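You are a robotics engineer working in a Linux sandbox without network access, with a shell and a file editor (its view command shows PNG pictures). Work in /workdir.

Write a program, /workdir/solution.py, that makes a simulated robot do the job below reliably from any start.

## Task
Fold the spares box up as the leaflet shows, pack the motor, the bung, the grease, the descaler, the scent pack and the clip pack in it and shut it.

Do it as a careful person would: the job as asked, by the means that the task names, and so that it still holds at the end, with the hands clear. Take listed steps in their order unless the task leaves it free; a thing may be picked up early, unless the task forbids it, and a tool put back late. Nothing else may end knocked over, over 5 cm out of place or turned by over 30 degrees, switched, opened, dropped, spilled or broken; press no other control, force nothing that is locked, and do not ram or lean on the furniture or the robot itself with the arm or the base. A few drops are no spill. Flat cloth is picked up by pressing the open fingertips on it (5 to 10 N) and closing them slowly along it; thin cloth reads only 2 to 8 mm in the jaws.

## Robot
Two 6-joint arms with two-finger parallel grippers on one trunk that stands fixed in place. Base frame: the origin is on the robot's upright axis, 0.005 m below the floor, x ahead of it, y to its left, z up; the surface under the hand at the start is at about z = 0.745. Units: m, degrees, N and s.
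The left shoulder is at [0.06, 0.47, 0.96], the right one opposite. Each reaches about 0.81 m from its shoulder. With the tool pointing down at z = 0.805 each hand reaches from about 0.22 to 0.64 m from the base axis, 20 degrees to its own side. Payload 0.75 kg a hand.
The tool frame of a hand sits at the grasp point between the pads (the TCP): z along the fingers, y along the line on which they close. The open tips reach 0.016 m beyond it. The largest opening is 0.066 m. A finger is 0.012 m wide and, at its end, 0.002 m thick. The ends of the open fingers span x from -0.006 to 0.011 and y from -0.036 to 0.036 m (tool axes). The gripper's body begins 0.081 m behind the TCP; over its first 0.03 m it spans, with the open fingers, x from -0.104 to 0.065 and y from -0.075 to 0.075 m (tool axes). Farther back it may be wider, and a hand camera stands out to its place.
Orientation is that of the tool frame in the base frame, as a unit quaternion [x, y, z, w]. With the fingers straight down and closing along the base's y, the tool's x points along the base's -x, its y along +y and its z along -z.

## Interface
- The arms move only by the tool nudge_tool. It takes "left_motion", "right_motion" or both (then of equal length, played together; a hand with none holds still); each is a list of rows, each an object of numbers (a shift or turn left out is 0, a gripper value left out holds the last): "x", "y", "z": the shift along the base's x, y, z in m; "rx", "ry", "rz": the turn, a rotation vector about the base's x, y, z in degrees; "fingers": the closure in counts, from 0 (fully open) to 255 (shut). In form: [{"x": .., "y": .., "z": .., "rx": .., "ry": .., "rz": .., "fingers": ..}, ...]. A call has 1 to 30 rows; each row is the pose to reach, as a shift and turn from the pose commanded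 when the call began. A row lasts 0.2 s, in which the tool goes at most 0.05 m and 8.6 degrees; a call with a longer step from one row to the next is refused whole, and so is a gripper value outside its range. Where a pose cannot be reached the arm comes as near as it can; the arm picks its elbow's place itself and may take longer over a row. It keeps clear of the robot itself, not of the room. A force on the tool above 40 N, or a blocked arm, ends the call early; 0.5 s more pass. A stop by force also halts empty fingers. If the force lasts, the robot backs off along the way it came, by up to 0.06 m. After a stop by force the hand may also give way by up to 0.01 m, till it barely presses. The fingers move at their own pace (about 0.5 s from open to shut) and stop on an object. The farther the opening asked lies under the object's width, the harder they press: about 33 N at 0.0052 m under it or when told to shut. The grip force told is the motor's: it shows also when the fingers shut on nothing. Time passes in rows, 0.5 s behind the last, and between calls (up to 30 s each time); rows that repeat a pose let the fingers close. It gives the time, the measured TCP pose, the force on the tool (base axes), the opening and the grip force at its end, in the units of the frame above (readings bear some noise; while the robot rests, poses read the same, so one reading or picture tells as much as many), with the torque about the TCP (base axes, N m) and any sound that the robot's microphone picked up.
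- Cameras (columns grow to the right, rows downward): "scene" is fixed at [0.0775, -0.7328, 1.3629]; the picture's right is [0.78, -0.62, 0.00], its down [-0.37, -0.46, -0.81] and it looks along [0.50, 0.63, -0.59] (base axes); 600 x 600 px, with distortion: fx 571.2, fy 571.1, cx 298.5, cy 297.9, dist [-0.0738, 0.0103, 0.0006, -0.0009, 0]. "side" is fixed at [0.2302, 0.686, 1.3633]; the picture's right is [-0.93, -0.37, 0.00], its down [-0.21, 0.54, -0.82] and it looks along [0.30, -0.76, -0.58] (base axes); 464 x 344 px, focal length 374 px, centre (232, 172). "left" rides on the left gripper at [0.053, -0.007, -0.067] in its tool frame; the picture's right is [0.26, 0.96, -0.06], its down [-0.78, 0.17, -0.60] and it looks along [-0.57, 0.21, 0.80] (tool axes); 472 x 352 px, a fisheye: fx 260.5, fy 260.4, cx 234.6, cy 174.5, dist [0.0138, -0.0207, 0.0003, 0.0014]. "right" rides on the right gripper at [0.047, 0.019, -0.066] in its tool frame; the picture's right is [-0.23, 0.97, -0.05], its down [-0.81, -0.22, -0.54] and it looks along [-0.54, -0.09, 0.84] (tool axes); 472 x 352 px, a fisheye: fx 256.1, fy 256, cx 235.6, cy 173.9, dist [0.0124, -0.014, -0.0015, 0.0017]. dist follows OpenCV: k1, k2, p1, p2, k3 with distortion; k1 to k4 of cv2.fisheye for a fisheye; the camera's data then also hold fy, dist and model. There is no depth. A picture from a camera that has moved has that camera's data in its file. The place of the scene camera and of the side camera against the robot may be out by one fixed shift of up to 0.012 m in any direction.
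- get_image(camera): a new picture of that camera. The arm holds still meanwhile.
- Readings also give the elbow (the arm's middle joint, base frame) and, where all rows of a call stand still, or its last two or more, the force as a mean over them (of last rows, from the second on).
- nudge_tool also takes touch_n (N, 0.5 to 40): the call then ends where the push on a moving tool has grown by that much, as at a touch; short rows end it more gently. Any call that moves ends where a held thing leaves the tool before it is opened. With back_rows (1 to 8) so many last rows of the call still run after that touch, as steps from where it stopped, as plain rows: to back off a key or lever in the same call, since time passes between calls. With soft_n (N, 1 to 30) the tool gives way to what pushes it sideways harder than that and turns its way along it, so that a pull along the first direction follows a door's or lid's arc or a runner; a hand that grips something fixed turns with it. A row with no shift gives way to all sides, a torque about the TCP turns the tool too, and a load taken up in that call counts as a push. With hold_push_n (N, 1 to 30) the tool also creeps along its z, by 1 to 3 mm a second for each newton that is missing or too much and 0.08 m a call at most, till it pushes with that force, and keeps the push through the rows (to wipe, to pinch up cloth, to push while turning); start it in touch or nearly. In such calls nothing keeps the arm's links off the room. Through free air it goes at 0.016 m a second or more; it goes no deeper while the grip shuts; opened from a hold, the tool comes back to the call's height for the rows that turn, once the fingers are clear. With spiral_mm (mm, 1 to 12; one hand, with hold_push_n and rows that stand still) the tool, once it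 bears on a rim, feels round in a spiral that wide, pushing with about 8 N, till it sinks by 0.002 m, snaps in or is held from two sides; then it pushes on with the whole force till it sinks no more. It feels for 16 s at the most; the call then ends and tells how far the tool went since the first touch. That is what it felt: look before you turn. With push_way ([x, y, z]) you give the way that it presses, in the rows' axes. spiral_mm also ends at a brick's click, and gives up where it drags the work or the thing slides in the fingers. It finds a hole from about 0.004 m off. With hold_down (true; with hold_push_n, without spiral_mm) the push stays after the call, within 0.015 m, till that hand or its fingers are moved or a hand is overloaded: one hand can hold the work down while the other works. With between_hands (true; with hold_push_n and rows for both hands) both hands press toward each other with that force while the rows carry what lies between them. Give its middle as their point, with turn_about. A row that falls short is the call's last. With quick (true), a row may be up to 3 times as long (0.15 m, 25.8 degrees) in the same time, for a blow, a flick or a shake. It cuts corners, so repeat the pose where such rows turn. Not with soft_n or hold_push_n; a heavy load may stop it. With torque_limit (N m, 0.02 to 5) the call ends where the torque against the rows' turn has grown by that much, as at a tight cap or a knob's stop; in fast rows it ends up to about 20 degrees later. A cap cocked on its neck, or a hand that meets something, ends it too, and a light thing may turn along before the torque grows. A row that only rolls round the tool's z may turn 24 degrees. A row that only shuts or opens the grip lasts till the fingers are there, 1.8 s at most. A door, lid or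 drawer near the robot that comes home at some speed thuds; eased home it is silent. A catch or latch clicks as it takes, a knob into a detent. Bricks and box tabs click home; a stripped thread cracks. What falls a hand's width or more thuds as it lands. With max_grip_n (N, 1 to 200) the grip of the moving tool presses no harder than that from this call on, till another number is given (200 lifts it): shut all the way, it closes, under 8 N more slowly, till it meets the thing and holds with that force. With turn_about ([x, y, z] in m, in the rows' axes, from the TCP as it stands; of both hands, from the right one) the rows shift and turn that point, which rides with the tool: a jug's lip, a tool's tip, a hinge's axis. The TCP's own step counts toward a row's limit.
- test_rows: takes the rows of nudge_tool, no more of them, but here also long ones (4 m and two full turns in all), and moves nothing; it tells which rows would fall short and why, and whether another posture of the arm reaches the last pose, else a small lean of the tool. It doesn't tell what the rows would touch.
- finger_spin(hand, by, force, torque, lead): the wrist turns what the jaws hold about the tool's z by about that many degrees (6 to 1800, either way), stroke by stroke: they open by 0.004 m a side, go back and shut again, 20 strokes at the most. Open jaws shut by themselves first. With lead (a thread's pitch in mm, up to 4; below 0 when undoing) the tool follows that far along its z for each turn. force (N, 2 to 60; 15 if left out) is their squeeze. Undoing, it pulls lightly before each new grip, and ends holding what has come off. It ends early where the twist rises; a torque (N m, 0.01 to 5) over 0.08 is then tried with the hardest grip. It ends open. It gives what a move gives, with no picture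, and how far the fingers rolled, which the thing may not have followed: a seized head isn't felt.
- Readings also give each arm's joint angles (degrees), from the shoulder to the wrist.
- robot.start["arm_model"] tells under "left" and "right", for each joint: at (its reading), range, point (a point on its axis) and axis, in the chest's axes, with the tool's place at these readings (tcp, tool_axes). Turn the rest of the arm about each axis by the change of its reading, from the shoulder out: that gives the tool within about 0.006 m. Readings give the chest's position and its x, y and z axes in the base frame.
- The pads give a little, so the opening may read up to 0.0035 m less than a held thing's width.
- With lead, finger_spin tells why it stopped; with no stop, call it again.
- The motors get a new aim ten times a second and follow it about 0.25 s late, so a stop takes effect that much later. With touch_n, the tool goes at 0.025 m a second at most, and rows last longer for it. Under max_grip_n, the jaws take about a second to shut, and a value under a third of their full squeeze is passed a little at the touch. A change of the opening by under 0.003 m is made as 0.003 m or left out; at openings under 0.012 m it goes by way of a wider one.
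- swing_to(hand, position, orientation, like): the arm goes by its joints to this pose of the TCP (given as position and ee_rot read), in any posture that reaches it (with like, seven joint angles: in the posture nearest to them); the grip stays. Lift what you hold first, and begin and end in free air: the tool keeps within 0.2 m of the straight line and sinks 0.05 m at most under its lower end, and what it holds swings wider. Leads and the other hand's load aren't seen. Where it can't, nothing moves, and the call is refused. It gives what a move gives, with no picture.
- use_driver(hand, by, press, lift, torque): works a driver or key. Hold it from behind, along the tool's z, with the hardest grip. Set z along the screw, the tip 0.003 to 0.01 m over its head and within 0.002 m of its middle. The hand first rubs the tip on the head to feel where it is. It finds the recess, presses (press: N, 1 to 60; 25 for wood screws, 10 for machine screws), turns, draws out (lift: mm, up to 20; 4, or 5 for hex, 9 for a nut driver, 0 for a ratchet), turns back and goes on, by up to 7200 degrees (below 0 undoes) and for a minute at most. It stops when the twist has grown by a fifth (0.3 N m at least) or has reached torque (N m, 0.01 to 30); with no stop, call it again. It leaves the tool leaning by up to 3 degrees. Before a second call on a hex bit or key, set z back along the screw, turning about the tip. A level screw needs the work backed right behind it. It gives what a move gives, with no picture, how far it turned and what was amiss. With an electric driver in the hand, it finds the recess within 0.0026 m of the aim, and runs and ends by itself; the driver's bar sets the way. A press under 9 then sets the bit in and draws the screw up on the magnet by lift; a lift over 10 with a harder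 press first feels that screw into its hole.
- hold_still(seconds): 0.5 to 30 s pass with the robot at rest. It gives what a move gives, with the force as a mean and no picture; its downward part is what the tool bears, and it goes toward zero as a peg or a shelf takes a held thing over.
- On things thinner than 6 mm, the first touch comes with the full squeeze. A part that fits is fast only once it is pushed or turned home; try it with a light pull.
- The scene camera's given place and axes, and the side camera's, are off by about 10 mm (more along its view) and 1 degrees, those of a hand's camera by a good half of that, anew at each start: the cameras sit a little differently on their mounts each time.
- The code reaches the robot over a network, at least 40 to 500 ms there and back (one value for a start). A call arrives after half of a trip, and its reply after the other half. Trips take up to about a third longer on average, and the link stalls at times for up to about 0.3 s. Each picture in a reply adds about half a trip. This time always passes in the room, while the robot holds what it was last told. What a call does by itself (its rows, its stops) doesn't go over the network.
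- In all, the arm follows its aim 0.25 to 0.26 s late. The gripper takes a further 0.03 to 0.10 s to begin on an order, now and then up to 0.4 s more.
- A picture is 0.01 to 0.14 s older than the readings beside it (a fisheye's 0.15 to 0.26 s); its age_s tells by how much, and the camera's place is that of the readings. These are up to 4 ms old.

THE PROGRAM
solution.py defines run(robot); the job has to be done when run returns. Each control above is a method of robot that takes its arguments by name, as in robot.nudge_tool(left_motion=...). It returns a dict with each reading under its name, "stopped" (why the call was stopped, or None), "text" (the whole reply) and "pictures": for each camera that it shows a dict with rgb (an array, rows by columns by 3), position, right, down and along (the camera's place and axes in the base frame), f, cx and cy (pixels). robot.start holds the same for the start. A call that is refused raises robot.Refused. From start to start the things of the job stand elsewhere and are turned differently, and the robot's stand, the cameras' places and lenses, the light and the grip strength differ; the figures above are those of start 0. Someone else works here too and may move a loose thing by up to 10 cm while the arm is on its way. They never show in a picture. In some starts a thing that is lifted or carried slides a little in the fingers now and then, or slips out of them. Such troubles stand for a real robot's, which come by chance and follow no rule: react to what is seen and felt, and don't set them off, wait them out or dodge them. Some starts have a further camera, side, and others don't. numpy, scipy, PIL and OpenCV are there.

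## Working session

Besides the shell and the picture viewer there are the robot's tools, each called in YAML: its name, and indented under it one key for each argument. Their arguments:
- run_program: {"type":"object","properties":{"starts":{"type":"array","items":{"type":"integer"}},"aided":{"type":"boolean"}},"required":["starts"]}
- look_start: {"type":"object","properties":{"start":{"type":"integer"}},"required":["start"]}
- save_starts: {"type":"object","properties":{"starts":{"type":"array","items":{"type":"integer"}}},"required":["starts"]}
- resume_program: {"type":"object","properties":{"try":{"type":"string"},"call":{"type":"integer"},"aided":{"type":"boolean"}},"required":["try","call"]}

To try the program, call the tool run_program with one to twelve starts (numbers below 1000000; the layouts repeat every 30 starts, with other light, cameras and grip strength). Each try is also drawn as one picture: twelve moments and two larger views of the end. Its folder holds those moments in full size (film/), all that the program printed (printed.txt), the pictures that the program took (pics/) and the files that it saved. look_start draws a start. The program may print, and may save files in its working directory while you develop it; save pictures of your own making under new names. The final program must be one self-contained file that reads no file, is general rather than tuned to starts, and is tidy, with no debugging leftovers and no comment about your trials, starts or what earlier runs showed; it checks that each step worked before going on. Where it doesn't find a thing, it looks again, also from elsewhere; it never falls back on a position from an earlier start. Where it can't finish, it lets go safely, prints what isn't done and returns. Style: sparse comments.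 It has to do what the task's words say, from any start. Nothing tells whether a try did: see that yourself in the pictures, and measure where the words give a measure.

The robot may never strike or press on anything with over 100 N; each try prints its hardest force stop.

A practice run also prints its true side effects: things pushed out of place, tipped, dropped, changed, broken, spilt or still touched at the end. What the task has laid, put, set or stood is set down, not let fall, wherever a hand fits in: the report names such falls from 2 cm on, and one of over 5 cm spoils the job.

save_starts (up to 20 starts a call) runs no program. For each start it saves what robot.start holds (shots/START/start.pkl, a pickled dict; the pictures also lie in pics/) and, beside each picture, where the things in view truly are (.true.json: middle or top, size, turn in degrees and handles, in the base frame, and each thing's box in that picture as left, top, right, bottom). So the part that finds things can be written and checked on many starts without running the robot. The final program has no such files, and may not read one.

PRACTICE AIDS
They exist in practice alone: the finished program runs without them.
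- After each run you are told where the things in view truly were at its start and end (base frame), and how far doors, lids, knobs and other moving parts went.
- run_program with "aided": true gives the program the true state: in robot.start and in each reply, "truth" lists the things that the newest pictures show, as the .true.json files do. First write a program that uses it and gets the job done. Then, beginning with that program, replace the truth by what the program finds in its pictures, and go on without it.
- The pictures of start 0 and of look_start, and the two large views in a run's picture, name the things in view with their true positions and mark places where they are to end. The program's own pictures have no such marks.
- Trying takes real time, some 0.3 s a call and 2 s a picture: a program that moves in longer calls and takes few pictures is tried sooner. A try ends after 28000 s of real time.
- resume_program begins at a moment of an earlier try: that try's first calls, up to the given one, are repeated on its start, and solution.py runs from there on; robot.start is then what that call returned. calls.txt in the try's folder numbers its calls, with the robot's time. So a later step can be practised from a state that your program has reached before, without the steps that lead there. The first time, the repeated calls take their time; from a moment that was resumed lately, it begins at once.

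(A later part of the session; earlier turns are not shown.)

```bash
cd /workdir && cat src/j_strokes.py src/l_shift.py
```

```text
CREASE_MOMENT = 0.75


def lowest(R, corners):
    """For each orientation, the corner that lies lowest."""
    heights = R[..., 2, :] @ corners.T
    weights = np.exp((heights.min(-1, keepdims=True) - heights) / (0.5 * MM))
    return weights @ corners / weights.sum(-1, keepdims=True)


def placed(R, tool_points, places):
    return frame(R, places - (R @ tool_points[..., None])[..., 0])


def pairs(R, options):
    """Every orientation with every option."""
    options = np.asarray(options, float)
    return np.repeat(R, len(options), 0), np.tile(options, (len(R),) + (1,) * (options.ndim - 1))


def extent(crease, names):
    """Low and high corner of flat panels in the frame of a crease."""
    points = np.vstack([np.insert(PANELS[name][3], 2, 0, 1) for name in names])
    points = apply(inv(CREASES[crease]), points)
    return points.min(0), points.max(0)


def moment(name):
    low, high = extent(name, [name])
    return CREASE_MOMENT * (high[2] - low[2])


def sprung_back(angle):
    return float(np.clip(0.7 * (angle - 15), 0, 0.55 * angle))


def leaning(most):
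    """Tool orientations in a panel's frame with the jaws on its faces, leaning along its crease."""
    return np.array([aim([-np.cos(a), 0, np.sin(a)], [s * np.sin(a), 0, s * np.cos(a)])
                     for a in np.radians(range(-most, most + 1, 5)) for s in (-1, 1)])


def needed(*strokes):
    """The best of the strokes that could be planned."""
    if not any(strokes):
        raise Trouble("there is no room for the hand")
    return max(filter(None, strokes), key=lambda stroke: stroke.score)


class Stroke:
    """A planned path of one hand."""

    def __init__(self, arm, poses, opening, score, **more):
        self.arm, self.poses, self.opening, self.score = arm, poses, opening, score
        self.route = arm.solve(poses, arm.solve(poses[len(poses) // 2])[0])[0]
        self.balls = arm_balls(arm, self.route, opening)
        self.__dict__.update(more)


class Folder(Tracker):
    """Holding the card down, prying panels off the table and bending them."""

    def begin(self, stroke, exact=False):
        self.travel(stroke.arm, stroke.poses[0], stroke.opening, exact, stroke.route[0])

    def approach(self, stroke, exact=False):
        """Begin a stroke on the loose box, and make sure with the other hand's camera that it is still there."""
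        self.begin(stroke, exact)
        self.confirm(self.other(stroke.arm))

    def plan_hold(self, arm, spots, strokes=()):
        """Fingertips on one of the spots of the bottom, clear of the other hand's strokes."""
        spots = np.insert(np.array(spots, float), 2, HALF_CARD, 1) * MM
        R = self.reachable(arm, apply(self.scene.box, spots.mean(0)))
        R, spots = pairs(R[R[:, 2, 2] < -0.6], spots)
        down = placed(R, lowest(R, finger_edges(0, 0)[0]), apply(self.scene.box, spots))
        merit = R[:, 2, 2] - 8 * np.linalg.norm(spots - spots[0], axis=1)
        states = [{}] + [state for stroke in strokes for state in stroke.states[::-2]]
        avoid = (np.vstack([s.balls[0] for s in strokes]), strokes[0].balls[1]) if strokes else None
        i, score = self.choose(arm, np.stack([shift(EZ * 0.015) @ down] + [down] * len(states), 1), merit, 0,
                               [{}] + states, ("table", "bottom"), 0, avoid)
        return i is not None and Stroke(arm, np.array([shift(EZ * 0.015) @ down[i], down[i]]), 0, score)

    def hold(self, stroke, force):
        self.approach(stroke)
        stroke.arm.holds = "bottom"
        self.follow(stroke.arm, stroke.poses[1:], step=0.006, rest=0)
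        self.lean(stroke.arm, -EZ * force, 0.3)

    def plan_pinch(self, arm, name, panels, spots, opening, avoid=None, motion=np.eye(4)):
        """The jaws take a wall by its faces at a spot (radius, depth, place along the crease) and set it upright."""
        grips, at = pairs(leaning(75), np.array(spots) * MM)
        rest = self.scene.angles[name]
        paths = self.scene.crease(name) @ frame(turned(2, np.radians([rest, rest, 90]))) @ frame(grips, at)[:, None]
        paths[:, 0] = shift(0.045 * EZ) @ paths[:, 0]
        merit = (np.minimum(0, 10 * posture_margin(*arm.solve(motion @ paths[:, 1])) - 5)
                 - 0.5 * grips[:, 2, 2] ** 2 - 10 * np.linalg.norm(at - at[0], axis=1))
        i, score = self.choose(arm, paths, merit, [opening, opening, 3 * MM], [{}, {}, {name: 90}], panels, 0, avoid)
        return i is not None and Stroke(arm, paths[i], opening, score, name=name)

    def pinch(self, stroke, thinnest=1 * MM, thickest=5 * MM):
        arm = stroke.arm
        self.follow(arm, stroke.poses[1:2])
        arm.holds = stroke.name
        self.fingers(arm, 0, max_grip_n=200)
        if not thinnest < arm.opening < thickest:
            raise Trouble("the jaws missed the card")

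    def let_go(self, arm):
        held, arm.holds = arm.holds, None
        if held:
            self.follow(arm, [arm.tool()], rest=0)
            if held != "bottom":
                self.fingers(arm, arm.opening + 0.02)
            self.follow(arm, [shift(EZ * (0.015 if held == "bottom" else 0.045)) @ arm.tool()], rest=0)

    def back_off(self, arm):
        """Get a hand clear wherever its stroke was broken off."""
        if arm.holds or self.clearance(arm, [arm.q], arm.opening)[0] > 0.015:
            return self.let_go(arm)
        self.follow(arm, [arm.tool()], opening=min(MAX_OPENING, arm.opening + 0.025) * (arm.asked > 0))
        self.draw_back(arm)

    def withdraw(self, arm):
        self.let_go(arm)
        self.park(arm)

    def single_handed(self, planner):
        """Begin the stroke of the arm that is better placed for it, with the other arm out of the way."""
        for arm in self.arms.values():
            self.let_go(arm)
        stroke = needed(*map(planner, self.arms.values()))
        self.park(self.other(stroke.arm))
        self.approach(stroke)
        return stroke

    def braced(self, arm, planner, spots, force):
        """The arm's stroke, with the other hand holding the bottom down at one of the spots."""
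        other, free = self.other(arm), needed(planner(None))
        if other.holds == "bottom":
            stroke = planner(self.beside(arm))
            if stroke and stroke.score > free.score - 0.7 and all(
                    (self.scene.gaps(*self.beside(arm), state, ("table", "bottom")) > COMFORT / 2).all() for state in stroke.states):
                return stroke
        self.withdraw(arm)
        self.let_go(other)
        self.hold(needed(self.plan_hold(other, spots, [free])), force)
        self.inspect(arm, free.name)
        return needed(planner(self.beside(arm)))

    def plan_pry(self, arm, name, spots, angle, avoid):
        """One finger presses on the cut edge of a flat panel and carries it round the crease."""
        H, length = self.scene.crease(name), extent(name, [name])[1][0]
        angles = np.linspace(0, angle, 4)
        ring = turned(2, np.radians(angles)) @ [length, -MM, 0]
        steps = np.vstack([[length + 7 * MM, 12 * MM, 0], [length + 7 * MM, -HALF_CARD * MM, 0], ring])
        states = [{name: a} for a in [0, 0, *angles]]
        options = self.reachable(arm, apply(H, [length, 0, np.mean(spots) * MM]))
        best = None
        for finger in (-1, 1):
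            corners, _ = finger_edges(finger, MAX_OPENING)
            face = options @ unit([0, -finger, -0.087]) @ H[:3, :3]
            R, along = pairs(options[(face[:, 0] < -0.7) & (face[:, 1] > 0.1) & (face[:, 1] < 0.55)], spots)
            face = R @ unit([0, -finger, -0.087]) @ H[:3, :3]
            tips = lowest(R, corners[::2])
            places = apply(H, steps + along[:, None, None] * EZ * MM)
            paths = placed(R[:, None], tips[:, None], places)
            edges = (R @ finger_edges(finger, 0)[1][::2].T).transpose(0, 2, 1) @ H[:3, :3]
            ahead = -((R @ (corners[::2].sum(0) - 2 * tips)[..., None])[..., 0] @ H[:3, 0])
            merit = (-6 * (face[:, 1] - 0.27) ** 2 - 3 * face[:, 2] ** 2 - 0.005 * abs(along - spots[0])
                     - 8 * np.maximum(0, 0.1 - edges[..., 0].min(1)) - np.maximum(0, ahead / MM))
            i, score = self.choose(arm, paths, merit, MAX_OPENING, states, ("table", *PANELS), finger, avoid,
                                   best.score if best else -np.inf)
            if i is not None:
                best = Stroke(arm, paths[i], MAX_OPENING, score, name=name, states=states, tip=tips[i], angle=angle,
                              length=length)
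        return best

    def pry(self, stroke, thrust):
        arm, H = stroke.arm, self.scene.crease(stroke.name)
        out = H[:3, 0]
        self.begin(stroke, exact=True)
        self.follow(arm, [shift(-EZ * MM) @ stroke.poses[1]], step=0.005, rest=0)
        self.lean(arm, -3 * EZ)
        level = shift(EZ * (apply(arm.tool(), stroke.tip) - apply(stroke.poses[2], stroke.tip)))
        self.follow(arm, [level @ stroke.poses[2]] * 2, [-1.5 * EZ - 1.5 * out, -1.5 * EZ - 0.7 * thrust * out], step=0.003, rest=0)
        for hop in (1, 2, 3, 0):
            self.lean(arm, -2 * EZ - thrust * out)
            start = apply(arm.tool(), stroke.tip)
            short = (start - apply(stroke.poses[2], stroke.tip)) @ out
            if short < 3 * MM or not hop:
                break
            self.follow(arm, shift(hop * MM * EZ) @ [arm.tool(), level @ stroke.poses[2]], step=0.003)
        if short < -0.02:
            raise Trouble("the finger slid over the card")
        turns = H[:3, :3] @ turned(2, np.radians(np.r_[1, 2, 4, 7, np.linspace(10, stroke.angle, 6)]))
        places = start + stroke.length * (turns[:, :, 0] - out)
        forces = turns[:, :, 1] * moment(stroke.name) / stroke.length
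        forces[:4] -= np.outer([3, 2, 1, 0.5], EZ)
        forces -= turns[:, :, 0] * thrust * (1 + 0.7 * turns[:, 2:, 0])
        poses = placed(stroke.poses[2, :3, :3], stroke.tip, places)
        self.follow(arm, poses, forces, step=stroke.length / 14)
        self.follow(arm, [poses[-2], poses[-3], shift(turns[-3, :, 0] * 0.012) @ poses[-3]],
                    [forces[-2] / 2, 0 * EZ, 0 * EZ])
        self.scene.angles[stroke.name] = sprung_back(stroke.angle)

    def plan_wedge(self, arm, ear, angle, avoid=None):
        """One finger slides in under a raised ear as far as the side wall, and lifts that."""
        name = PANELS[ear][0]
        H = self.scene.crease(name)
        end = extent(name, [ear])
        end = np.sign(end[0][2]) * np.sort(np.abs([end[0][2], end[1][2]]))
        inward, floor = -np.sign(end[0]) * EZ, 1 * MM
        angles = np.linspace(0, angle, 4)
        under = np.array([40 * MM, floor, end[0]]) + inward * 6 * MM
        before = np.array([30 * MM, floor, end[1]]) - inward * 10 * MM
        steps = np.vstack([before + EY * 0.012, before, turned(2, np.radians(angles)) @ under])
        states = [{name: a} for a in [0, 0, *angles]]
        options = self.reachable(arm, apply(H, under))
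        best = None
        for finger in (-1, 1):
            face = options @ unit([0, -finger, -0.087]) @ H[:3, :3]
            way = options[:, :, 2] @ H[:3, :3]
            usable = (face[:, 1] > 0.7) & (way @ inward > 0.55)
            R, face, way = options[usable], face[usable], way[usable]
            corners, edges = finger_edges(finger, MAX_OPENING)
            tips = corners.mean(0) + R[:, 2] * (R[:, 2] @ (corners - corners.mean(0)).T).min(1)[:, None]
            paths = placed(R[:, None], tips[:, None], apply(H, steps))
            edges = edges[::2] @ R.transpose(0, 2, 1) @ H[:3, :3] @ rot(EZ, 25)
            steep = (edges[..., 1] / abs(edges[..., 2])).max(1)
            merit = 4 * (face[:, 1] - 1) - 3 * way[:, 0] ** 2 - 2 * np.maximum(0, steep - 0.9)
            i, score = self.choose(arm, paths, merit, MAX_OPENING, states, ("table", *PANELS), finger, avoid,
                                   best.score if best else -np.inf)
            if i is not None:
                best = Stroke(arm, paths[i], MAX_OPENING, score, name=name, states=states, tip=tips[i], angle=angle,
                              normals=(H[:3, :3] @ turned(2, np.radians(angles)))[:, :, 1],
                              flatten=placed(R[i], tips[i], apply(H, [8 * MM, 7.5 * MM, end[1]] + inward * 10 * MM)))
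        return best

    def wedge(self, stroke):
        arm = stroke.arm
        self.begin(stroke, exact=True)
        way, lift = unit((stroke.poses[2] - stroke.poses[1])[:3, 3]), 0
        for k, done in enumerate((0, 0.08, 0.35, 0.6, 0.8, 1, 1, 1, 1)):
            T = between(*stroke.poses[1:3], done)
            self.follow(arm, [shift(lift * EZ) @ T], max(k - 2, 0) * (0.8 * way + 0.3 * EZ), step=0.005)
            miss = apply(T, stroke.tip) - apply(arm.tool(), stroke.tip)
            lift += 0.7 * miss[2]
            if done == 1 and miss @ way < (2 * k - 5) * MM:
                break
        else:
            self.follow(arm, stroke.poses[1::-1])
            raise Trouble("the finger did not get under the side wall")
        self.follow(arm, stroke.poses[3:], stroke.normals[1:] * moment(stroke.name) / 0.036 + 1.5 * way, step=0.004)
        # The ear is pressed flat again, or it would dig in once the side wall is past upright.
        out = shift((stroke.poses[1] - stroke.poses[2])[:3, 3]) @ stroke.poses[-3]
        over = shift(0.038 * EZ) @ stroke.flatten
        self.follow(arm, [stroke.poses[-2], stroke.poses[-3], out, shift(0.03 * EZ) @ out, over, *[stroke.flatten] * 4, over])
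        self.scene.angles[stroke.name] = sprung_back(stroke.angle)

    def plan_sweep(self, arm, name, panels, spots, angle, avoid, lead=12 * MM):
        """A finger pushes on the outer face of panels, at a spot (radius, place along the crease)."""
        H, (low, high) = self.scene.crease(name), extent(name, panels)
        spots = np.array(spots, float) * MM
        start = self.scene.angles[name]
        angles = np.r_[start, start, np.linspace(start, angle, max(3, int((angle - start) / 22) + 2))]
        frames = H @ frame(turned(2, np.radians(angles)))
        states = [{name: a} for a in angles]
        options = self.reachable(arm, apply(frames[len(angles) // 2 + 1], np.insert(spots.mean(0), 1, 0)))
        upright = abs(H[2, 2]) > 0.7
        if upright:
            options = options[abs(options[:, :, 2] @ H[:3, 2]) > 0.8]
        best = None
        for finger in (0, -1, 1):
            opening = MAX_OPENING * abs(finger)
            corners, edges = finger_edges(finger, opening)
            R, at = pairs(options, spots)
            local = frames[:, :3, :3].transpose(0, 2, 1) @ R[:, None]
            ends = (corners - corners.mean(0)) @ local.transpose(0, 1, 3, 2) + np.insert(at, 1, 0, 1)[:, None, None]
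            ways = edges @ local.transpose(0, 1, 3, 2)
            runs = ((np.where(ways > 0, high, low) - ends) / (ways + 1e-9))[..., ::2].min(-1).clip(0, 0.07)
            back = (ends[..., 1] + np.maximum(ways[..., 1], 0) * runs).max(-1)
            slant = (back - ends[..., 1].max(-1)) / np.minimum(high[::2] - at, at - low[::2] + [1, 0]).min(1)[:, None]
            places = np.stack(np.broadcast_arrays(at[:, :1], -back - HALF_CARD * MM, at[:, 1:]), -1)
            places[:, :2, 1] -= lead
            places = np.einsum("kij,nkj->nki", frames[:, :3, :3], places) + H[:3, 3]
            floor = self.scene.table + 2 * MM - (R[:, 2] @ (corners - corners.mean(0)).T).min(1)
            cramped = np.maximum(0, floor - places[:, 1, 2]) / lead
            places[:, :2, 2] += cramped[:, None] * lead
            places[:, 0] += unit(frames[0, :3, 0] * [1, 1, 0]) * 0.018 if frames[0, 2, 1] > 0.6 else -R[:, :, 2] * 0.02
            paths = placed(R[:, None], corners.mean(0), places)
            flaws = 0.6 * (slant[:, 2] ** 2 + slant[:, -1] ** 2) + 3 * upright * (slant[:, 2:5] ** 2).mean(1) + cramped ** 2
            i, score = self.choose(arm, paths, np.where(cramped < 0.9, -flaws - 0.1 * abs(finger), -np.inf), opening, states,
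                                   ("table", *panels), finger, avoid, best.score if best else -np.inf)
            if i is not None:
                best = Stroke(arm, paths[i], opening, score, name=name, states=states, tip=corners.mean(0),
                              angles=angles, radius=at[i, 0], normals=frames[:, :3, 1])
        return best

    def sweep(self, stroke, first=1):
        """Bend the crease, from that pose of the stroke on, and ease off."""
        arm, angles = stroke.arm, stroke.angles
        forces = stroke.normals * moment(stroke.name) / stroke.radius * np.clip((angles - angles[0]) / 25, 0, 1)[:, None]
        self.follow(arm, stroke.poses[first:], forces[first:], step=max(0.007, stroke.radius / 15))
        self.reach(arm, stroke.poses[-1], stroke.normals[-1], np.linalg.norm(forces[-1]) + 3, stroke.radius / 20, stroke.tip, 2)
        self.bends[stroke.name] = angles[-1]
        rest = self.scene.angles[stroke.name] = sprung_back(angles[-1])
        last = max(2, int(np.searchsorted(angles, rest)) - 1)
        away = shift(-stroke.normals[last] * 0.004 - stroke.poses[last, :3, 2] * 0.02) @ stroke.poses[last]
        self.follow(arm, [*stroke.poses[-2:last - 1:-1], away], step=max(0.01, stroke.radius / 12))

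    def plan_jaws(self, arm, frames, spots, openings, states, touched, avoid, **more):
        """Fingertips either side of each frame's origin, the hand out along its x, at one of the spots along its z."""
        grips, along = pairs(leaning(50), spots)
        tips = lowest(grips[:, [1, 2, 0]], finger_edges(0, 0)[0])
        paths = frames @ placed(grips, tips, along[:, None] * EZ * MM)[:, None]
        merit = -grips[:, 2, 2] ** 2 - 0.005 * abs(along - spots[0])
        i, score = self.choose(arm, paths, merit, openings, states, touched, 0, avoid)
        return i is not None and Stroke(arm, paths[i], openings[0], score, states=states, openings=np.array(openings),
                                        tip=tips[i], **more)
FRICTION_RADIUS = 0.155
# x, y (mm) and the direction into the card (degrees) of places on the blank's edge that a fingertip can push
PUSH_SPOTS = [(0, -188.3, 90), (50, -191.4, 90), (87.5, -170, 177), (116, -137.5, 90), (141.2, -98, 180), (143, -50, 180),
              (143, 10, 180), (143, 62, 180), (141.2, 98, 180), (130, 205, 180), (130, 245, 180), (112, 269.6, -112),
              (76, 307, -165), (55, 328.8, -90), (0, 328.8, -90)]


def _pushes(steps=4):
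    """For each push: the fingertip's frame on the blank, its travel, and the blank's motion step by step."""
    spots = sorted({(s * x, y, (90 + s * (way - 90)) % 360) for x, y, way in PUSH_SPOTS for s in (-1, 1)})
    pushes = []
    for (x, y, way), askew in ((spot, askew) for spot in spots for askew in (0, -18, 18)):
        contact, force = flat(x * MM, y * MM, 0, way), rot(EZ, way + askew)[:, 0]
        lever = contact[:3, 3] - MASS_CENTRE
        spin = np.cross(lever, force)[2] / FRICTION_RADIUS ** 2 + 1e-3
        pivot = MASS_CENTRE + np.cross(EZ, force) / spin
        for travel in np.array([10, 18, 28, 42, 60, 85, 115, 150]) * MM:
            turn = np.degrees(travel / np.linalg.norm(contact[:3, 3] - pivot)) * np.sign(spin)
            pushes.append((contact, travel + abs(askew) * MM, [hinge(pivot, EZ, a) for a in np.linspace(0, turn, steps + 1)]))
    return map(np.array, zip(*pushes))


PUSH_CONTACTS, PUSH_EFFORTS, PUSH_MOTIONS = _pushes()


def misplacement(box, place):
    """Below 1 where the blank lies well enough."""
    turn = (heading(box) - heading(place) + 180) % 360 - 180
    return np.sqrt((((box - place)[..., :2, 3] / [0.014, 0.025]) ** 2).sum(-1) + (turn / 4.5) ** 2)


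def first_push(box, place, footing, room, barred):
    """The first of a few pushes that bring the blank to its place; footing and room are maps for fingertip and card."""
    rim = np.vstack([OUTLINE[0][::8], MASS_CENTRE])
    boxes, costs, firsts, best = box[None], np.zeros(1), None, (3 * misplacement(box, place), None)
    for _ in range(5):
        starts = apply(boxes, apply(PUSH_CONTACTS, -0.012 * EX))
        i, k = np.nonzero(TABLE_GRID.read(footing, starts) & (~barred if firsts is None else True))
        after, cost = boxes[i] @ PUSH_MOTIONS[k, -1], costs[i] + 1 + PUSH_EFFORTS[k] / 0.2
        order = np.argsort(cost + 0.5 * misplacement(after, place))[:12000]
        paths = boxes[i[order], None] @ PUSH_MOTIONS[k[order], 1:]
        fine = TABLE_GRID.read(footing, (paths @ PUSH_CONTACTS[k[order], None])[..., :3, 3]).all(1)
        rooms = TABLE_GRID.read(room, apply(paths[:, 1::2], rim))
        order = order[fine & rooms[..., :-1, 0].all((1, 2)) & rooms[..., -1, 1].all(1)]
        if not len(order):
            break
        cells = np.round(np.column_stack([after[order, :2, 3] / 0.008, heading(after[order]) / 2]))
        order = order[np.sort(np.unique(cells, axis=0, return_index=True)[1])[:400]]
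        boxes, costs, firsts = after[order], cost[order], k[order] if firsts is None else firsts[i[order]]
        totals = costs + 3 * misplacement(boxes, place)
        best = min(best, (totals.min(), firsts[totals.argmin()]), key=lambda b: b[0])
    return best[1]


class Shifter(Packer):
    """Pushes the flat blank to where both hands can work on it."""

    def choose_place(self):
        """The hands' roles, the working place, and a first place with table under the near ear's end."""
        self.near = -1 if self.scene.box[0, 0] > 0 else 1
        self.fore = self.arms["right" if self.near < 0 else "left"]
        self.aft = self.other(self.fore)
        places = flat(np.arange(0.4, 0.48, 0.005), 0, self.scene.box[2, 3], 90 + 90 * self.near)
        supports = np.array([(0.08, -0.13, 0), (0.08, 0.08, 0), (0.06, 0.25, 0), (0.125, -0.15, 0)]) * [self.near, 1, 1]
        depths = np.minimum(TABLE_GRID.read(self.scene.inland, apply(places, supports)), 0.015)
        self.place, self.first_place = places[depths[:, :3].min(1).argmax()], places[depths.min(1).argmax()]

    def plan_push(self, arm, contacts):
        """The shut fingertips come down beside the blank and slide along the table."""
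        frames = np.concatenate([contacts[0] @ shift([(-0.012, 0, 0.015), (-0.012, 0, 0)]), contacts]) @ shift(-HALF_CARD * MM * EZ)
        R = self.reachable(arm, contacts[2, :3, 3])
        R = R[R[:, 2, 2] < -0.55]
        corners, edges = finger_edges(0, 0)
        points = np.vstack([corners, corners + 5 * MM * edges]) @ R.transpose(0, 2, 1) @ contacts[2, :3, :3]
        heights = points[..., 2] - points[..., 2].min(1, keepdims=True)
        lead = np.where(heights < 1.5 * MM, points[..., 0], -1).max(1)
        overhang = ((points[..., 0] - lead[:, None]) / (heights + 0.1 * MM)).max(1)
        offsets = np.column_stack([lead, points[:, :4, 1].mean(1), points[..., 2].min(1)]) @ contacts[2, :3, :3].T
        paths = frame(R[:, None], frames[:, :3, 3] - offsets[:, None])
        i, score = self.choose(arm, paths, -3 * overhang ** 2 - 1 - R[:, 2, 2], 0, None, ("table", *PANELS))
        return i is not None and Stroke(arm, paths[i], 0, score)

    def push_blank(self):
        scene, barred = self.scene, np.zeros(len(PUSH_EFFORTS), bool)
        points = TABLE_GRID.points(scene.table + 0.008)
        gaps = scene.gaps(points, np.zeros(1), only=[*scene.blocks, *scene.things])
        span = np.min([np.linalg.norm(TABLE_GRID.xy - arm.shoulder[:2], axis=-1) for arm in self.arms.values()], 0)
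        footing = (scene.inland > 0.008) & (points[..., 0] > STAND_FRONT + 0.05) & (gaps > 0.022) & (span < 0.73)
        room = np.dstack([gaps > 0.012, scene.inland > 0.05])
        for _ in range(12):
            k = first_push(scene.box, self.first_place, footing, room, barred)
            if k is None:
                break
            strokes = [self.plan_push(arm, scene.box @ PUSH_MOTIONS[k] @ PUSH_CONTACTS[k]) for arm in self.arms.values()]
            stroke = max(filter(None, strokes), key=lambda s: s.score, default=None)
            if stroke and stroke.score > -2.5:
                return self.push(stroke, PUSH_MOTIONS[k, -1])
            barred |= apart(PUSH_CONTACTS, PUSH_CONTACTS[k])[0] < MM
        self.set_aside(min(scene.things, key=lambda t: off_blank(scene.box, t.pose[:3, 3]) + t.staged))

    def push(self, stroke, motion):
        """The fingertips slide on the table, or just over it where friction would wedge them in."""
        arm, poses = stroke.arm, stroke.poses[1:]
        self.park(self.other(arm))
        self.approach(stroke)
        self.follow(arm, poses[:1], step=0.005, rest=0)
        self.lean(arm, -2.5 * EZ)
        ways, rise = unit(np.diff(poses[:, :3, 3], axis=0)), arm.yielding(EZ)
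        wedging = (ways @ rise).max() / rise[2]
        level, lift, press = (arm.tool() - poses[0])[2, 3], 0.7 * MM * (wedging > 0.45), 2 * (wedging <= 0.45)
        count = int(apart(poses[0], poses[-1])[0] / (0.015 if wedging > 0.15 else 0.04)) + 1
        for done in np.linspace(0, len(ways) - 1e-6, count + 1)[1:]:
            goal, way = between(*poses[int(done):][:2], done % 1), ways[int(done)]
            self.follow(arm, [shift(EZ * (level + lift)) @ goal], (0.5 + press / 2) * way - press * EZ, step=0.007)
            for _ in range(3):
                if arm.force @ way < -12 and arm.force[2] > 10:
                    level, lift, press = (arm.tool() - goal)[2, 3], lift + MM, 0
                    self.follow(arm, [shift(EZ * (lift + MM)) @ arm.tool(), shift(EZ * (level + lift)) @ goal], step=0.005)
            lift -= max(0, (arm.tool() - goal)[2, 3] - level - 1.2 * MM)
        self.follow(arm, [shift(0.02 * EZ - 0.008 * ways[-1]) @ arm.tool()], rest=0)
        self.scene.box = self.scene.box @ motion
        self.inspect(arm)
```

```bash
cd /workdir && cat src/m_walls.py src/n_lid.py
```

```text
FRONT = ["front", "rim", "inner"]
LID = ["back", "lid", "flap", ("wing", 1), ("wing", -1)]
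SIDES = [("side", 1), ("side", -1)]
FRONT_EARS = [("front ear", 1), ("front ear", -1)]
BACK_EARS = [("back ear", 1), ("back ear", -1)]
# front wall, rim, inner wall (degrees), tilt of the hand, opening (mm)
ROLL_KEYS = [(90, 0, 0, 28, 60), (90, 20, 10, 25, 60), (90, 48, 12, 22, 60), (90, 72, 18, 18, 56),
             (90, 72, 40, 8, 47), (90, 75, 60, 0, 38), (90, 85, 65, 0, 29)]
# rim, inner wall (degrees), lean of the hand, squeeze (mm)
SQUEEZE_KEYS = [(92, 56, 14, 1), (92, 68, 14, 2), (84, 82, 9, 3), (75, 97, 4, 4), (72, 108, 0, 5), (80, 100, 5, 4)]


def with_ears(s):
    return [("side", s), ("front ear", s), ("back ear", s)]


def on_inner_wall(front, rim, inner):
    """The spot of the inner wall that the finger pushes, in the frame of the front wall's crease."""
    return (rot(EZ, front) @ [51, 0, 0] + rot(EZ, front + rim) @ [6.6, 0, 0]
            + rot(EZ, front + rim + inner) @ [36, -HALF_CARD - 2 * (rim + inner < 100), 0]) * MM


class Builder(Shifter):
    """Folds the walls up and locks the front one."""

    def lift_side(self, s):
        arm, ear, spots = self.fore, ("front ear", s), [(0, 20), (0, 0), (0, 45), (0, 68)]
        if self.scene.angles[ear] < 8:
            self.pry(self.braced(arm, lambda avoid: self.plan_pry(arm, ear, [-s * 115], 33, avoid), spots, 24), 4)
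        elif self.scene.angles[ear] < 26:
            self.wedge(self.braced(arm, lambda avoid: self.plan_wedge(arm, ear, 55, avoid), spots, 24))
        else:
            stroke = self.braced(arm, lambda avoid: self.plan_smoothing(arm, ear, avoid), spots, 24)
            self.begin(stroke)
            self.follow(arm, stroke.poses[1:], step=0.005)
            self.scene.angles[ear] = 18
        self.inspect(arm, ("side", s), ear)

    def plan_smoothing(self, arm, ear, avoid):
        """The shut fingertips stroke down an ear that stands too steeply to lift its side wall."""
        tips = np.array([(-20, 70, 0), (-20, 28, 0), (18, 20, 0)] + [(36, 2, 0)] * 6 + [(36, 50, 0)]) * MM
        states = [{}] * 3 + [{ear: 0}] * 7
        return self.plan_jaws(arm, self.scene.crease(ear) @ frame(rot(EZ, 80), tips), [-ear[1] * 115], [0] * len(tips), states,
                              ["table", *PANELS], avoid, name=ear)

    def plan_draw(self, arm, side, angle, avoid):
        """An upright finger draws a side wall up by its edge."""
        rest, H, radius = self.scene.angles[side], self.scene.crease(side), 38 * MM
        angles = np.r_[rest, rest, np.linspace(rest, angle, 7)]
        tips = [rot(EZ, bend) @ [51.4 * MM if bend < 90 else radius, -2 * MM, 0] - EY * 13.4 * MM * (bend < 90) for bend in angles]
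        tips = np.maximum(tips, [-1, 5 * MM, 0]) - EX * MAX_OPENING / 2
        tips[:2] += np.array([(9, 25, 0), (9, 0, 0)]) * MM
        stroke = self.plan_jaws(arm, H @ frame(rot(EZ, 90), tips), [side[1] * 40, side[1] * 55], [MAX_OPENING] * len(angles),
                                [{side: a} for a in angles], ["table", "bottom", *with_ears(side[1])], avoid, name=side,
                                angles=angles, radius=radius,
                                normals=(H[:3, :3] @ turned(2, np.radians(np.maximum(angles, 65))))[..., 1])
        if stroke:
            stroke.tip[1] = np.sign(stroke.poses[0, :3, 1] @ H[:3, 0]) * MAX_OPENING / 2
        return stroke

    def draw_side(self, side):
        arm = self.fore
        stroke = self.braced(arm, lambda avoid: self.plan_draw(arm, side, 115, avoid), [(0, 25), (0, 45), (0, 68)], 22)
        self.begin(stroke, exact=True)
        self.sweep(stroke)
        self.inspect(arm, side)

    def plan_crimp(self, arm, name, angle):
        """One fingertip pins the card to the table, and the other finger draws a side wall or a wing over toward it."""
        parent, rest, length = PANELS[name][0], self.scene.angles[name], extent(name, [name])[1][0]
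        foot = max(7 * MM - length, length * np.cos(np.radians(rest)) + 8 * MM - MAX_OPENING)
        angle = min(angle, 131 - np.degrees(np.arcsin(0.8 * foot / length)))
        keys = [(1, rest, 90, 0.06), (1, rest, 90, 0), (0.5, rest, 90, 0), (0, rest, 90, 0),
                (0, max(rest, 80), 94, 0), (0, 95, 105, 0), (0, 110, 117, 0), (0, 122, 125, 0), (0, angle, 125, 0)]
        frames, openings, states = [], [], []
        for raised, bend, hand, height in keys:
            across, pin = -rot(EZ, hand)[:, 1], np.array([foot, height + 2.5 * MM, 0])
            way = -rot(EZ, max(hand, bend))[:, 1]
            span = (rot(EZ, bend) @ [length, -HALF_CARD * MM, 0] - pin) @ way / (across @ way)
            openings.append(MAX_OPENING if hand == 90 else min(span, MAX_OPENING))
            states.append({name: bend, **{n: raised * self.scene.angles[n] for n in ("back", "lid") if parent == "lid"}})
            frames.append(self.scene.crease(name, states[-1]) @ frame(rot(EZ, hand), pin + across * openings[-1] / 2))
        spots = -name[1] * np.array([225, 205] if parent == "lid" else [50, 35, 20, 0, -25])
        return self.plan_jaws(arm, np.array(frames), spots, openings, states, ("table", parent, name), None)

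    def crimp(self, name, angle):
        stroke = self.single_handed(lambda arm: self.plan_crimp(arm, name, angle))
        arm, poses, openings = stroke.arm, stroke.poses, stroke.openings
        self.follow(arm, poses[1:4], np.outer([0, -0.5, -2], EZ), rest=0)
        self.lean(arm, -17 * EZ, 0.5)
        self.follow(arm, poses[4:8], -17 * EZ, step=0.004, turn=3, opening=openings[4:8], rest=0)
        press = -EZ * np.clip(44 - np.linalg.norm(arm.force), 6, 17)
        self.follow(arm, poses[8:], press, step=0.002, opening=openings[8:], rest=15)
        self.bends[name] = stroke.states[-1][name]
        self.scene.angles.update({**stroke.states[-1], name: sprung_back(self.bends[name])})
        outward = shift(self.scene.crease(name)[:3, 0] * 7 * MM)
        self.follow(arm, outward @ [*poses[7:2:-1], shift(0.06 * EZ) @ poses[3]], np.outer([0.75, 0.7, 0.6, 0.35, 0, 0], press),
                    opening=[*openings[7:2:-1], MAX_OPENING])
        self.inspect(arm, *(with_ears(name[1]) if name in SIDES else stroke.states[-1]))

    def drag_box(self):
        """Take the box by its near side wall and draw it to the working place."""
        side, motion = ("side", self.near), self.place @ inv(self.scene.box)
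        spots = [(40, 0, -self.near * y) for y in (30, 0, -30)]
        stroke = self.single_handed(lambda arm: self.plan_pinch(arm, side, with_ears(self.near), spots, 0.04, motion=motion))
        self.pinch(stroke)
        self.follow(stroke.arm, [motion @ stroke.poses[1]], step=0.006, turn=2, rest=3)
        self.scene.box = stroke.arm.tool() @ inv(stroke.poses[1]) @ self.scene.box
        self.scene.box = flat(*self.scene.box[:2, 3], self.place[2, 3], heading(self.scene.box))
        self.let_go(stroke.arm)
        self.inspect(stroke.arm)

    def plan_ear(self, arm, ear, angle, avoid):
        """One finger turns an ear in, while the other backs the side wall from outside."""
        H, start = self.scene.crease(ear), self.scene.angles[ear]
        angles, up = np.r_[start, start, np.linspace(start, angle, 7)], np.sign(H[2, 2]) * EZ
        turns, states = turned(2, np.radians(angles)), [{ear: a} for a in angles]
        best = None
        for lean, finger in ((a, f) for a in np.radians(range(20, 46, 5)) for f in (-1, 1)):
            way = -np.sin(lean) * EX - np.cos(lean) * up
            R = aim(way, finger * np.cross(EY, way))
            corners, edges = finger_edges(finger, 0)
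            corners, edges = (corners - TIP) @ R.T, edges @ R.T
            outline = np.vstack([corners, corners + edges * 25 * MM / (edges @ up)[:, None]])
            back = (turns[:, :, 1] @ outline.T).max(1) + HALF_CARD * MM
            back[:2] += 9 * MM
            places = turns[:, :, 0] * 42 * MM - turns[:, :, 1] * back[:, None] + up * 116 * MM
            places[0] += up * 0.04
            openings = places[:, 1] + np.interp(angles, [115, 135], [9, HALF_CARD]) * MM
            poses = H @ placed(R, TIP, places - np.outer(openings / 2, EY))
            i, score = self.choose(arm, poses[None], -3 * (np.array([lean]) - 0.6) ** 2, openings, states, with_ears(ear[1]), 0,
                                   avoid, best.score if best else -np.inf)
            if i is not None:
                best = Stroke(arm, poses, openings[0], score, name=ear, states=states, angles=angles, openings=openings,
                              normals=turns[:, :, 1] @ H[:3, :3].T)
        return best

    def braced_for_ear(self, ear, planner):
        arm, end = (self.fore, 1) if ear in FRONT_EARS else (self.aft, -1)
        return self.braced(arm, lambda avoid: planner(arm, avoid), [(0, end * y) for y in (30, 50, 10, 68)], 16)

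    def turn_ear(self, ear):
        """A fingertip pushes an ear in, low down so as not to tip the side wall."""
        spots = [(48, np.sign(extent(ear, [ear])[1][2]) * x) for x in (108, 118)]
        stroke = self.braced_for_ear(ear, lambda arm, avoid: self.plan_sweep(arm, ear, [ear], spots, 106, avoid))
        self.begin(stroke)
        self.sweep(stroke)
        self.inspect(stroke.arm, ear, ("side", ear[1]))

    def crease_ear(self, ear, angle):
        stroke = self.braced_for_ear(ear, lambda arm, avoid: self.plan_ear(arm, ear, angle, avoid))
        arm, poses, openings = stroke.arm, stroke.poses, stroke.openings
        self.begin(stroke, exact=True)
        self.follow(arm, poses[1:], stroke.normals[1:] * 0.5, step=0.005, opening=openings[1:], rest=8)
        self.bends[ear], self.scene.angles[ear] = angle, sprung_back(angle)
        last = max(2, int(np.searchsorted(stroke.angles, sprung_back(angle))) - 1)
        back = [*range(len(poses) - 2, last - 1, -1)]
        self.follow(arm, [*poses[back], shift(EZ * 0.04) @ poses[last]], step=0.007, opening=openings[back + [last]])
        self.inspect(arm, ear, ("side", ear[1]))

    def tip_and_sweep(self, holder, pivot, tilt, name, panels, spots, angle):
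        """The holding hand tips the box about a crease, so that the other can get under a flat wall and lift it."""
        arm, T, H = self.other(holder), holder.tool(), self.scene.crease(pivot)
        lying = self.scene.angles[name] < tilt
        self.scene.angles[name] = max(self.scene.angles[name], 1.2 * tilt)
        stroke = needed(self.plan_sweep(arm, name, panels, spots, angle, self.beside(arm)))
        if lying:
            self.follow(holder, [hinge(H[:3, 3], H[:3, 2], -tilt) @ T], step=0.005, turn=2)
        self.begin(stroke)
        self.follow(arm, stroke.poses[1:3])
        self.follow(holder, [T], -4 * EZ, step=0.005, turn=2)
        self.sweep(stroke, 3)
        self.inspect(arm, name)

    def hold_side(self, side, angle):
        """The hand at the lid's end holds the box by a side wall, at that angle."""
        arm = self.aft
        if arm.holds != side:
            self.withdraw(self.fore)
            self.let_go(arm)
            spots = [(40, 0, -side[1] * y) for y in (0, 20, 35)]
            self.grasp = needed(self.plan_pinch(arm, side, with_ears(side[1]), spots, 0.04, needed(self.plan_roll(46)).balls))
            self.approach(self.grasp)
            self.pinch(self.grasp)
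        H = self.scene.crease(side)
        self.follow(arm, [hinge(H[:3, 3], H[:3, 2], angle - 90) @ self.grasp.poses[2]], -4 * EZ, step=0.003)
        self.scene.angles[side] = min(angle, 89)

    def raise_front(self):
        self.hold_side(("side", self.near), 88)
        panels, radius = (FRONT, 90) if self.scene.angles["rim"] + self.scene.angles["inner"] < 20 else (FRONT[:2], 42)
        self.tip_and_sweep(self.aft, ("side", -self.near), 7.5, "front", panels, [(radius, -self.near * x) for x in (50, 15, -20)], 91)

    def astride(self, tip, tilt, opening, way):
        """The hand over the front wall with its inner fingertip at a point in the frame of that wall's crease."""
        along, across = rot(EZ, -90 - tilt)[:, 0], rot(EZ, 180 - tilt)[:, 0]
        place = tip - across * opening / 2 - along * 16 * MM + EZ * self.near * 10 * MM
        return self.scene.crease("front") @ frame(aim(along, way * EZ), place)

    def plan_roll(self, start, avoid=None):
        """The inner finger draws the wall up, or the outer one if the wall is already hooked over."""
        rolled = [self.scene.angles[name] for name in FRONT[1:]]
        hooked = sum(rolled) > 70
        tilt = np.interp(sum(rolled), [0, 69, 70, 110, 150], [28, 21, 32, 16, 5])
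        share = np.interp(sum(rolled), [0, 70], [0.23, 0.75])
        keys = [(front, *rolled, tilt + share * (90 - front), 60 + 6 * hooked) for front in (start - 12, start, (start + 90) / 2, 90)]
        keys += [key for key in ROLL_KEYS[1:-3] if key[1] + key[2] > sum(rolled) and not hooked] + ROLL_KEYS[-3:]
        openings, tips = np.array([key[4] for key in keys]) * MM, [on_inner_wall(*key[:3]) for key in keys]
        if hooked:
            tips[:4] = [rot(EZ, key[0]) @ [42, -HALF_CARD, 0] * MM - rot(EZ, -key[3])[:, 0] * MAX_OPENING for key in keys[:4]]
        paths = np.array([[self.astride(tip, key[3], key[4] * MM, way) for tip, key in zip(tips, keys)] for way in (-1, 1)])
        states = [dict(zip(FRONT, (max(key[0], start), *key[1:3]))) for key in keys]
        forces = [rot(EZ, front + min(rim + inner, 85) * (opening < 66))[:, 1] * (front > start) * (3.4 if rim > 10 else 1.8)
                  for front, rim, inner, _, opening in keys]
        i, score = self.choose(self.fore, paths, np.zeros(2), openings, states, FRONT + FRONT_EARS, 0, avoid)
        return i is not None and Stroke(self.fore, paths[i], openings[0], score, openings=openings, way=2 * i - 1,
                                        forces=forces @ self.scene.crease("front")[:3, :3].T)

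    def roll_front(self):
        """Roll the front wall over the ears and squeeze it, so that its tabs come to their slots."""
        arm = self.fore
        self.let_go(self.aft)
        self.scene.angles.update({side: min(self.scene.angles[side], 84) for side in SIDES})
        self.inspect(arm, *SIDES, "front")
        side = min(SIDES, key=self.scene.angles.get)
        self.hold_side(side, 91)
        stroke = needed(self.plan_roll(min(self.scene.angles["front"], 60), self.beside(arm)))
        self.begin(stroke)
        self.follow(arm, stroke.poses[1:-2], stroke.forces[1:-2], step=0.005, opening=stroke.openings[1:-2])
        self.hold_side(side, 88)
        self.follow(arm, stroke.poses[-2:], stroke.forces[-2:], step=0.004, opening=stroke.openings[-2:])
        poses, openings = [], []
        for rim, inner, lean, squeeze in SQUEEZE_KEYS:
            tip = on_inner_wall(90, rim, inner)
            span = (tip - np.array([HALF_CARD, 51, 0]) * MM) @ rot(EZ, 180 + lean)[:, 0]
            poses.append(self.astride(tip, -lean, span, stroke.way))
            openings.append(span - squeeze * MM)
        for pose, opening in zip(poses + poses[4:5], openings + [0.03]):
            self.follow(arm, [pose], -3 * EZ * (opening != 0.03), step=0.002, turn=2, opening=opening, rest=3)
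        self.follow(arm, [shift(EZ * 0.05) @ poses[4]])
        self.scene.angles.update(front=90, rim=80, inner=100)
        self.scene.angles.update(dict.fromkeys(FRONT_EARS + SIDES, 89))
        self.inspect(arm, *FRONT)

    def plan_rim_press(self, arm):
        """The flank of the shut fingers lies across the front wall's rim."""
        box, spots = self.scene.box, np.array([(0, -74, 53.6), (-20 * self.near, -74, 53.6)]) * MM
        R = self.reachable(arm, apply(box, spots[0]))
        R, spots = pairs(R[(abs(R[:, 2, 2] + 0.5) < 0.1) & (abs(R[:, 2, 0]) < 0.1) & (R[:, :, 2] @ box[:3, 1] > 0.6)], spots)
        down = placed(R, (np.array([3, 0, -2]) - 9 * np.sign(R[:, 2, 1:2]) * EY) * MM, apply(box, spots))
        paths = np.stack([shift(EZ * 0.015) @ down, down], 1)
        i, score = self.choose(arm, paths, R[:, :, 2] @ box[:3, 1] - 1, 0, None, PANELS, 0, self.beside(arm))
        return i is not None and Stroke(arm, paths[i], 0, score)

    def lock_front(self, force):
        arm, way = self.fore, 0.15 * self.scene.box[:3, 1] - EZ
        self.hold_side(self.aft.holds if self.aft.holds in SIDES else ("side", self.near), 88)
        stroke = needed(self.plan_rim_press(arm))
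        self.follow(self.aft, [self.aft.tool()], -8 * EZ)
        self.begin(stroke, exact=True)
        self.follow(arm, stroke.poses[1:], step=0.005)
        for peak in np.linspace(21, force, 4):
            self.lean(arm, 10 * way, 0.3)
            self.lean(arm, peak * way, 0.3)
            if self.clicks >= 2:
                break
        self.follow(arm, [arm.tool(), stroke.poses[0]])
        self.inspect(arm, *FRONT)
        if self.clicks >= 2:
            self.scene.angles.update(dict.fromkeys(FRONT, 90))

    def raise_back(self):
        arm = self.fore
        if arm.holds != "front":
            self.let_go(arm)
            self.withdraw(self.aft)
            stroke = needed(self.plan_pinch(arm, "front", FRONT + FRONT_EARS, [(33, 3.3, 0), (48, 3.3, 0)], 0.035))
            self.approach(stroke, exact=True)
            self.pinch(stroke, 6 * MM, 12 * MM)
        self.tip_and_sweep(arm, "front", 6, "back", LID, [(225, 0)], 100)
WINGS = [("wing", 1), ("wing", -1)]
# back wall, lid (degrees), the finger's place along the lid (mm), the hand's elevation, which finger it is
LOWERING_KEYS = [(10, 0, 172, 32, -1), (0.7, 0, 150, 32, -1), (0.7, 0, 138, 32, -1), (25, 0, 130, 30, -1),
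                 (55, 5, 130, 25, -1), (90, 14, 130, 4, -1), (90, 14, 68, 4, -1), (90, 14, 64, 14, -1), (90, 14, 124, 25, 1),
                 (90, 16, 50, 42, 1), (90, 40, 50, 44, 1), (90, 66, 52, 0, 1), (90, 73, 53, 0, 1), (90, 81, 54, 0, 1)]


class Closer(Builder):
    """Bends the lid's wings and flap and shuts the lid."""

    def plan_turn(self, arm, name, spots, angle):
        """The jaws take a flap of the raised lid at a spot (radius, place along the crease) and turn it."""
        start, back = self.scene.angles[name], self.scene.angles["back"]
        grips, at = pairs(leaning(85), np.insert(np.array(spots, float) * MM, 1, 0, 1))
        best = None
        for short, sink in ((s, k) for s in (0, 10, 20, 30) for k in (0, 0.5, 0.9)):
            states = [{name: start + t * (angle - short - start), "back": back * (1 - sink * t * t)}
                      for t in (0, *np.linspace(0, 1, 7))]
            turns = np.array([self.scene.crease(name, s) @ frame(rot(EZ, s[name])) for s in states])
            paths = turns @ placed(grips, TIP, at)[:, None]
            paths[:, 0] = paths[:, 0] @ shift(-0.04 * EZ)
            merit = -0.5 * grips[:, 2, 2] ** 2 - 3 * np.linalg.norm(at - at[0], axis=1) - short / 25 - sink / 10
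            i, score = self.choose(arm, paths, merit, [0.036] * 2 + [3 * MM] * 6, states, [name], 0, self.beside(arm),
                                   best.score if best else -np.inf)
            if i is not None:
                best = Stroke(arm, paths[i], 0.036, score, name=name, states=states)
        return best

    def turn_panel(self, name, angle):
        arm, spots = self.aft, (0, 20, -20) if name == "flap" else [-name[1] * y for y in (250, 230, 205)]
        self.withdraw(self.fore)
        stroke = needed(self.plan_turn(arm, name, [(28, spot) for spot in spots], angle))
        angles = np.array([state[name] for state in stroke.states])
        self.approach(stroke)
        self.pinch(stroke)
        self.follow(arm, stroke.poses[2:], turn=5, rest=6)
        last = int(np.argmin(abs(angles - sprung_back(angles[-1] - 8))))
        self.scene.angles.update(stroke.states[last])
        self.follow(arm, stroke.poses[-2:last - 1:-1])
        self.fingers(arm, 0.02)
        arm.holds = None
        self.follow(arm, [shift(EZ * 0.03) @ stroke.poses[last] @ shift(-0.04 * EZ)])
        self.inspect(arm, name, "back")

    def plan_raise(self, arm):
        """The jaws take a wing and lift the lid by it."""
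        best = None
        for name, angle in ((wing, a) for a in (85, 75, 65, 55) for wing in WINGS):
            states = [{}] + [{"back": a} for a in np.linspace(self.scene.angles["back"], angle, 7)]
            grips, at = pairs(leaning(85), [np.array([28, 0, -name[1] * y]) * MM for y in (225, 205, 190)])
            turns = np.array([self.scene.crease(name, s) for s in states]) @ frame(rot(EZ, self.scene.angles[name]))
            paths = turns @ placed(grips, TIP, at)[:, None]
            paths[:, 0] = shift(0.035 * EZ) @ paths[:, 0]
            i, score = self.choose(arm, paths, (angle - 85) / 25 - 0.5 * grips[:, 2, 2] ** 2, [0.024] * 2 + [3 * MM] * 6,
                                   states, [name], 0, self.beside(arm), best.score if best else -np.inf)
            if i is not None:
                best = Stroke(arm, paths[i], 0.024, score, name=name)
        return best

    def lift_lid(self):
        """Bend the lid up once, so that it stays off the table and a finger can get under it."""
        arm = self.aft
        self.withdraw(self.fore)
        stroke = needed(self.plan_raise(arm))
        self.approach(stroke)
        self.pinch(stroke)
        self.follow(arm, stroke.poses[2:], step=0.015, rest=15)
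        self.follow(arm, stroke.poses[-2:1:-1], step=0.015)
        self.scene.angles["back"] = 10
        self.let_go(arm)
        self.inspect(arm, "lid", "back")

    def plan_lowering(self, arm):
        """The lower finger lifts the lid, the upper one takes over, and the lower one ends behind the back wall."""
        states = [{}] * 3 + [{"back": key[0], "lid": key[1]} for key in LOWERING_KEYS[3:]]
        H, frames = self.scene.crease("back"), []
        for raised, lid, radius, hand, finger in LOWERING_KEYS:
            tip = (rot(EZ, raised) @ [51, 0, 0] + rot(EZ, raised + lid) @ [radius, -2, 0]) * MM
            R = rot(EZ, hand or np.degrees(np.arcsin((2.5 * MM - tip[0]) / MAX_OPENING)))
            frames.append(H @ frame(R, tip - finger * R[:, 1] * MAX_OPENING / 2))
        return self.plan_jaws(arm, np.array(frames), [0], [MAX_OPENING] * len(frames), states, LID + ["table"], self.beside(arm))

    def plan_tuck(self, arm):
        """The shut fingertips push the lid's flap in behind the front wall."""
        rest = self.scene.angles["flap"]
        keys = [(66, rest, 22), (66, rest, 2), (66, (rest + 108) / 2, 2), (66, 108, 2), (72, 108, 2), (78, 106, 2)]
        states = [{"back": 90, "lid": lid, "flap": flap} for lid, flap, _ in keys]
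        places = [apply(self.scene.crease("flap", s), rot(EZ, flap) @ [24, -off, 0] * MM) for s, (_, flap, off) in zip(states, keys)]
        frames = frame(self.scene.crease("back")[:3, :3] @ rot(EZ, 142), np.array(places))
        return self.plan_jaws(arm, frames, [0], [0] * len(keys), states, LID + FRONT, self.beside(arm))

    def press_lid(self, R):
        arm, ahead = self.fore, self.scene.box[:3, 1]
        T = placed(R, TIP, apply(self.scene.box, [0, -0.055, 0.053]))
        self.follow(arm, [shift(EZ * 0.045 - ahead * 0.05) @ T, shift(EZ * 0.045) @ T], rest=0)
        self.follow(arm, [T], -3 * EZ, step=0.005)
        self.reach(arm, T, -EZ, 9)
        self.follow(arm, [shift(EZ * 0.06 - ahead * 0.05) @ T])

    def shut_lid(self):
        fore, aft, ahead = self.fore, self.aft, self.scene.box[:3, 1]
        self.withdraw(fore)
        low = needed(self.plan_lowering(aft))
        self.approach(low)
        tuck = needed(self.plan_tuck(fore))
        backstop = placed(tuck.poses[0, :3, :3], tuck.tip, apply(self.scene.box, [0, -0.086, 0.035]))
        self.travel(fore, shift(-ahead * 0.03) @ backstop, 0, near=tuck.route[0])
        self.follow(fore, [backstop])
        self.follow(aft, low.poses[1:6], step=0.012)
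        self.follow(aft, low.poses[6:10], step=0.008)
        self.follow(aft, low.poses[10:12], -2 * EZ - ahead, step=0.005)
        self.reach(aft, low.poses[11], -EZ, 6)
        self.follow(fore, [shift(-ahead * 0.035) @ backstop, shift(-ahead * 0.02) @ tuck.poses[0]], rest=0)
        self.follow(fore, tuck.poses[:4], np.outer([0, 0, 1.5, 1.5], ahead), step=0.005)
        self.reach(fore, tuck.poses[3], ahead, 7)
        self.together({aft: (low.poses[11:], -5 * EZ - 2.5 * ahead), fore: (tuck.poses[3:], fore.push)}, 5)
        self.reach(aft, low.poses[-1], -EZ, 12)
        self.follow(fore, [shift(EZ * 0.01 - ahead * 0.03) @ tuck.poses[-1]])
        self.press_lid(tuck.poses[0, :3, :3])
        self.follow(aft, [aft.tool() @ shift(-0.07 * EZ)])
        self.scene.angles.update(back=88, lid=90, flap=89)
        self.park(aft)
        self.inspect(fore, "lid", "back", "flap")
```

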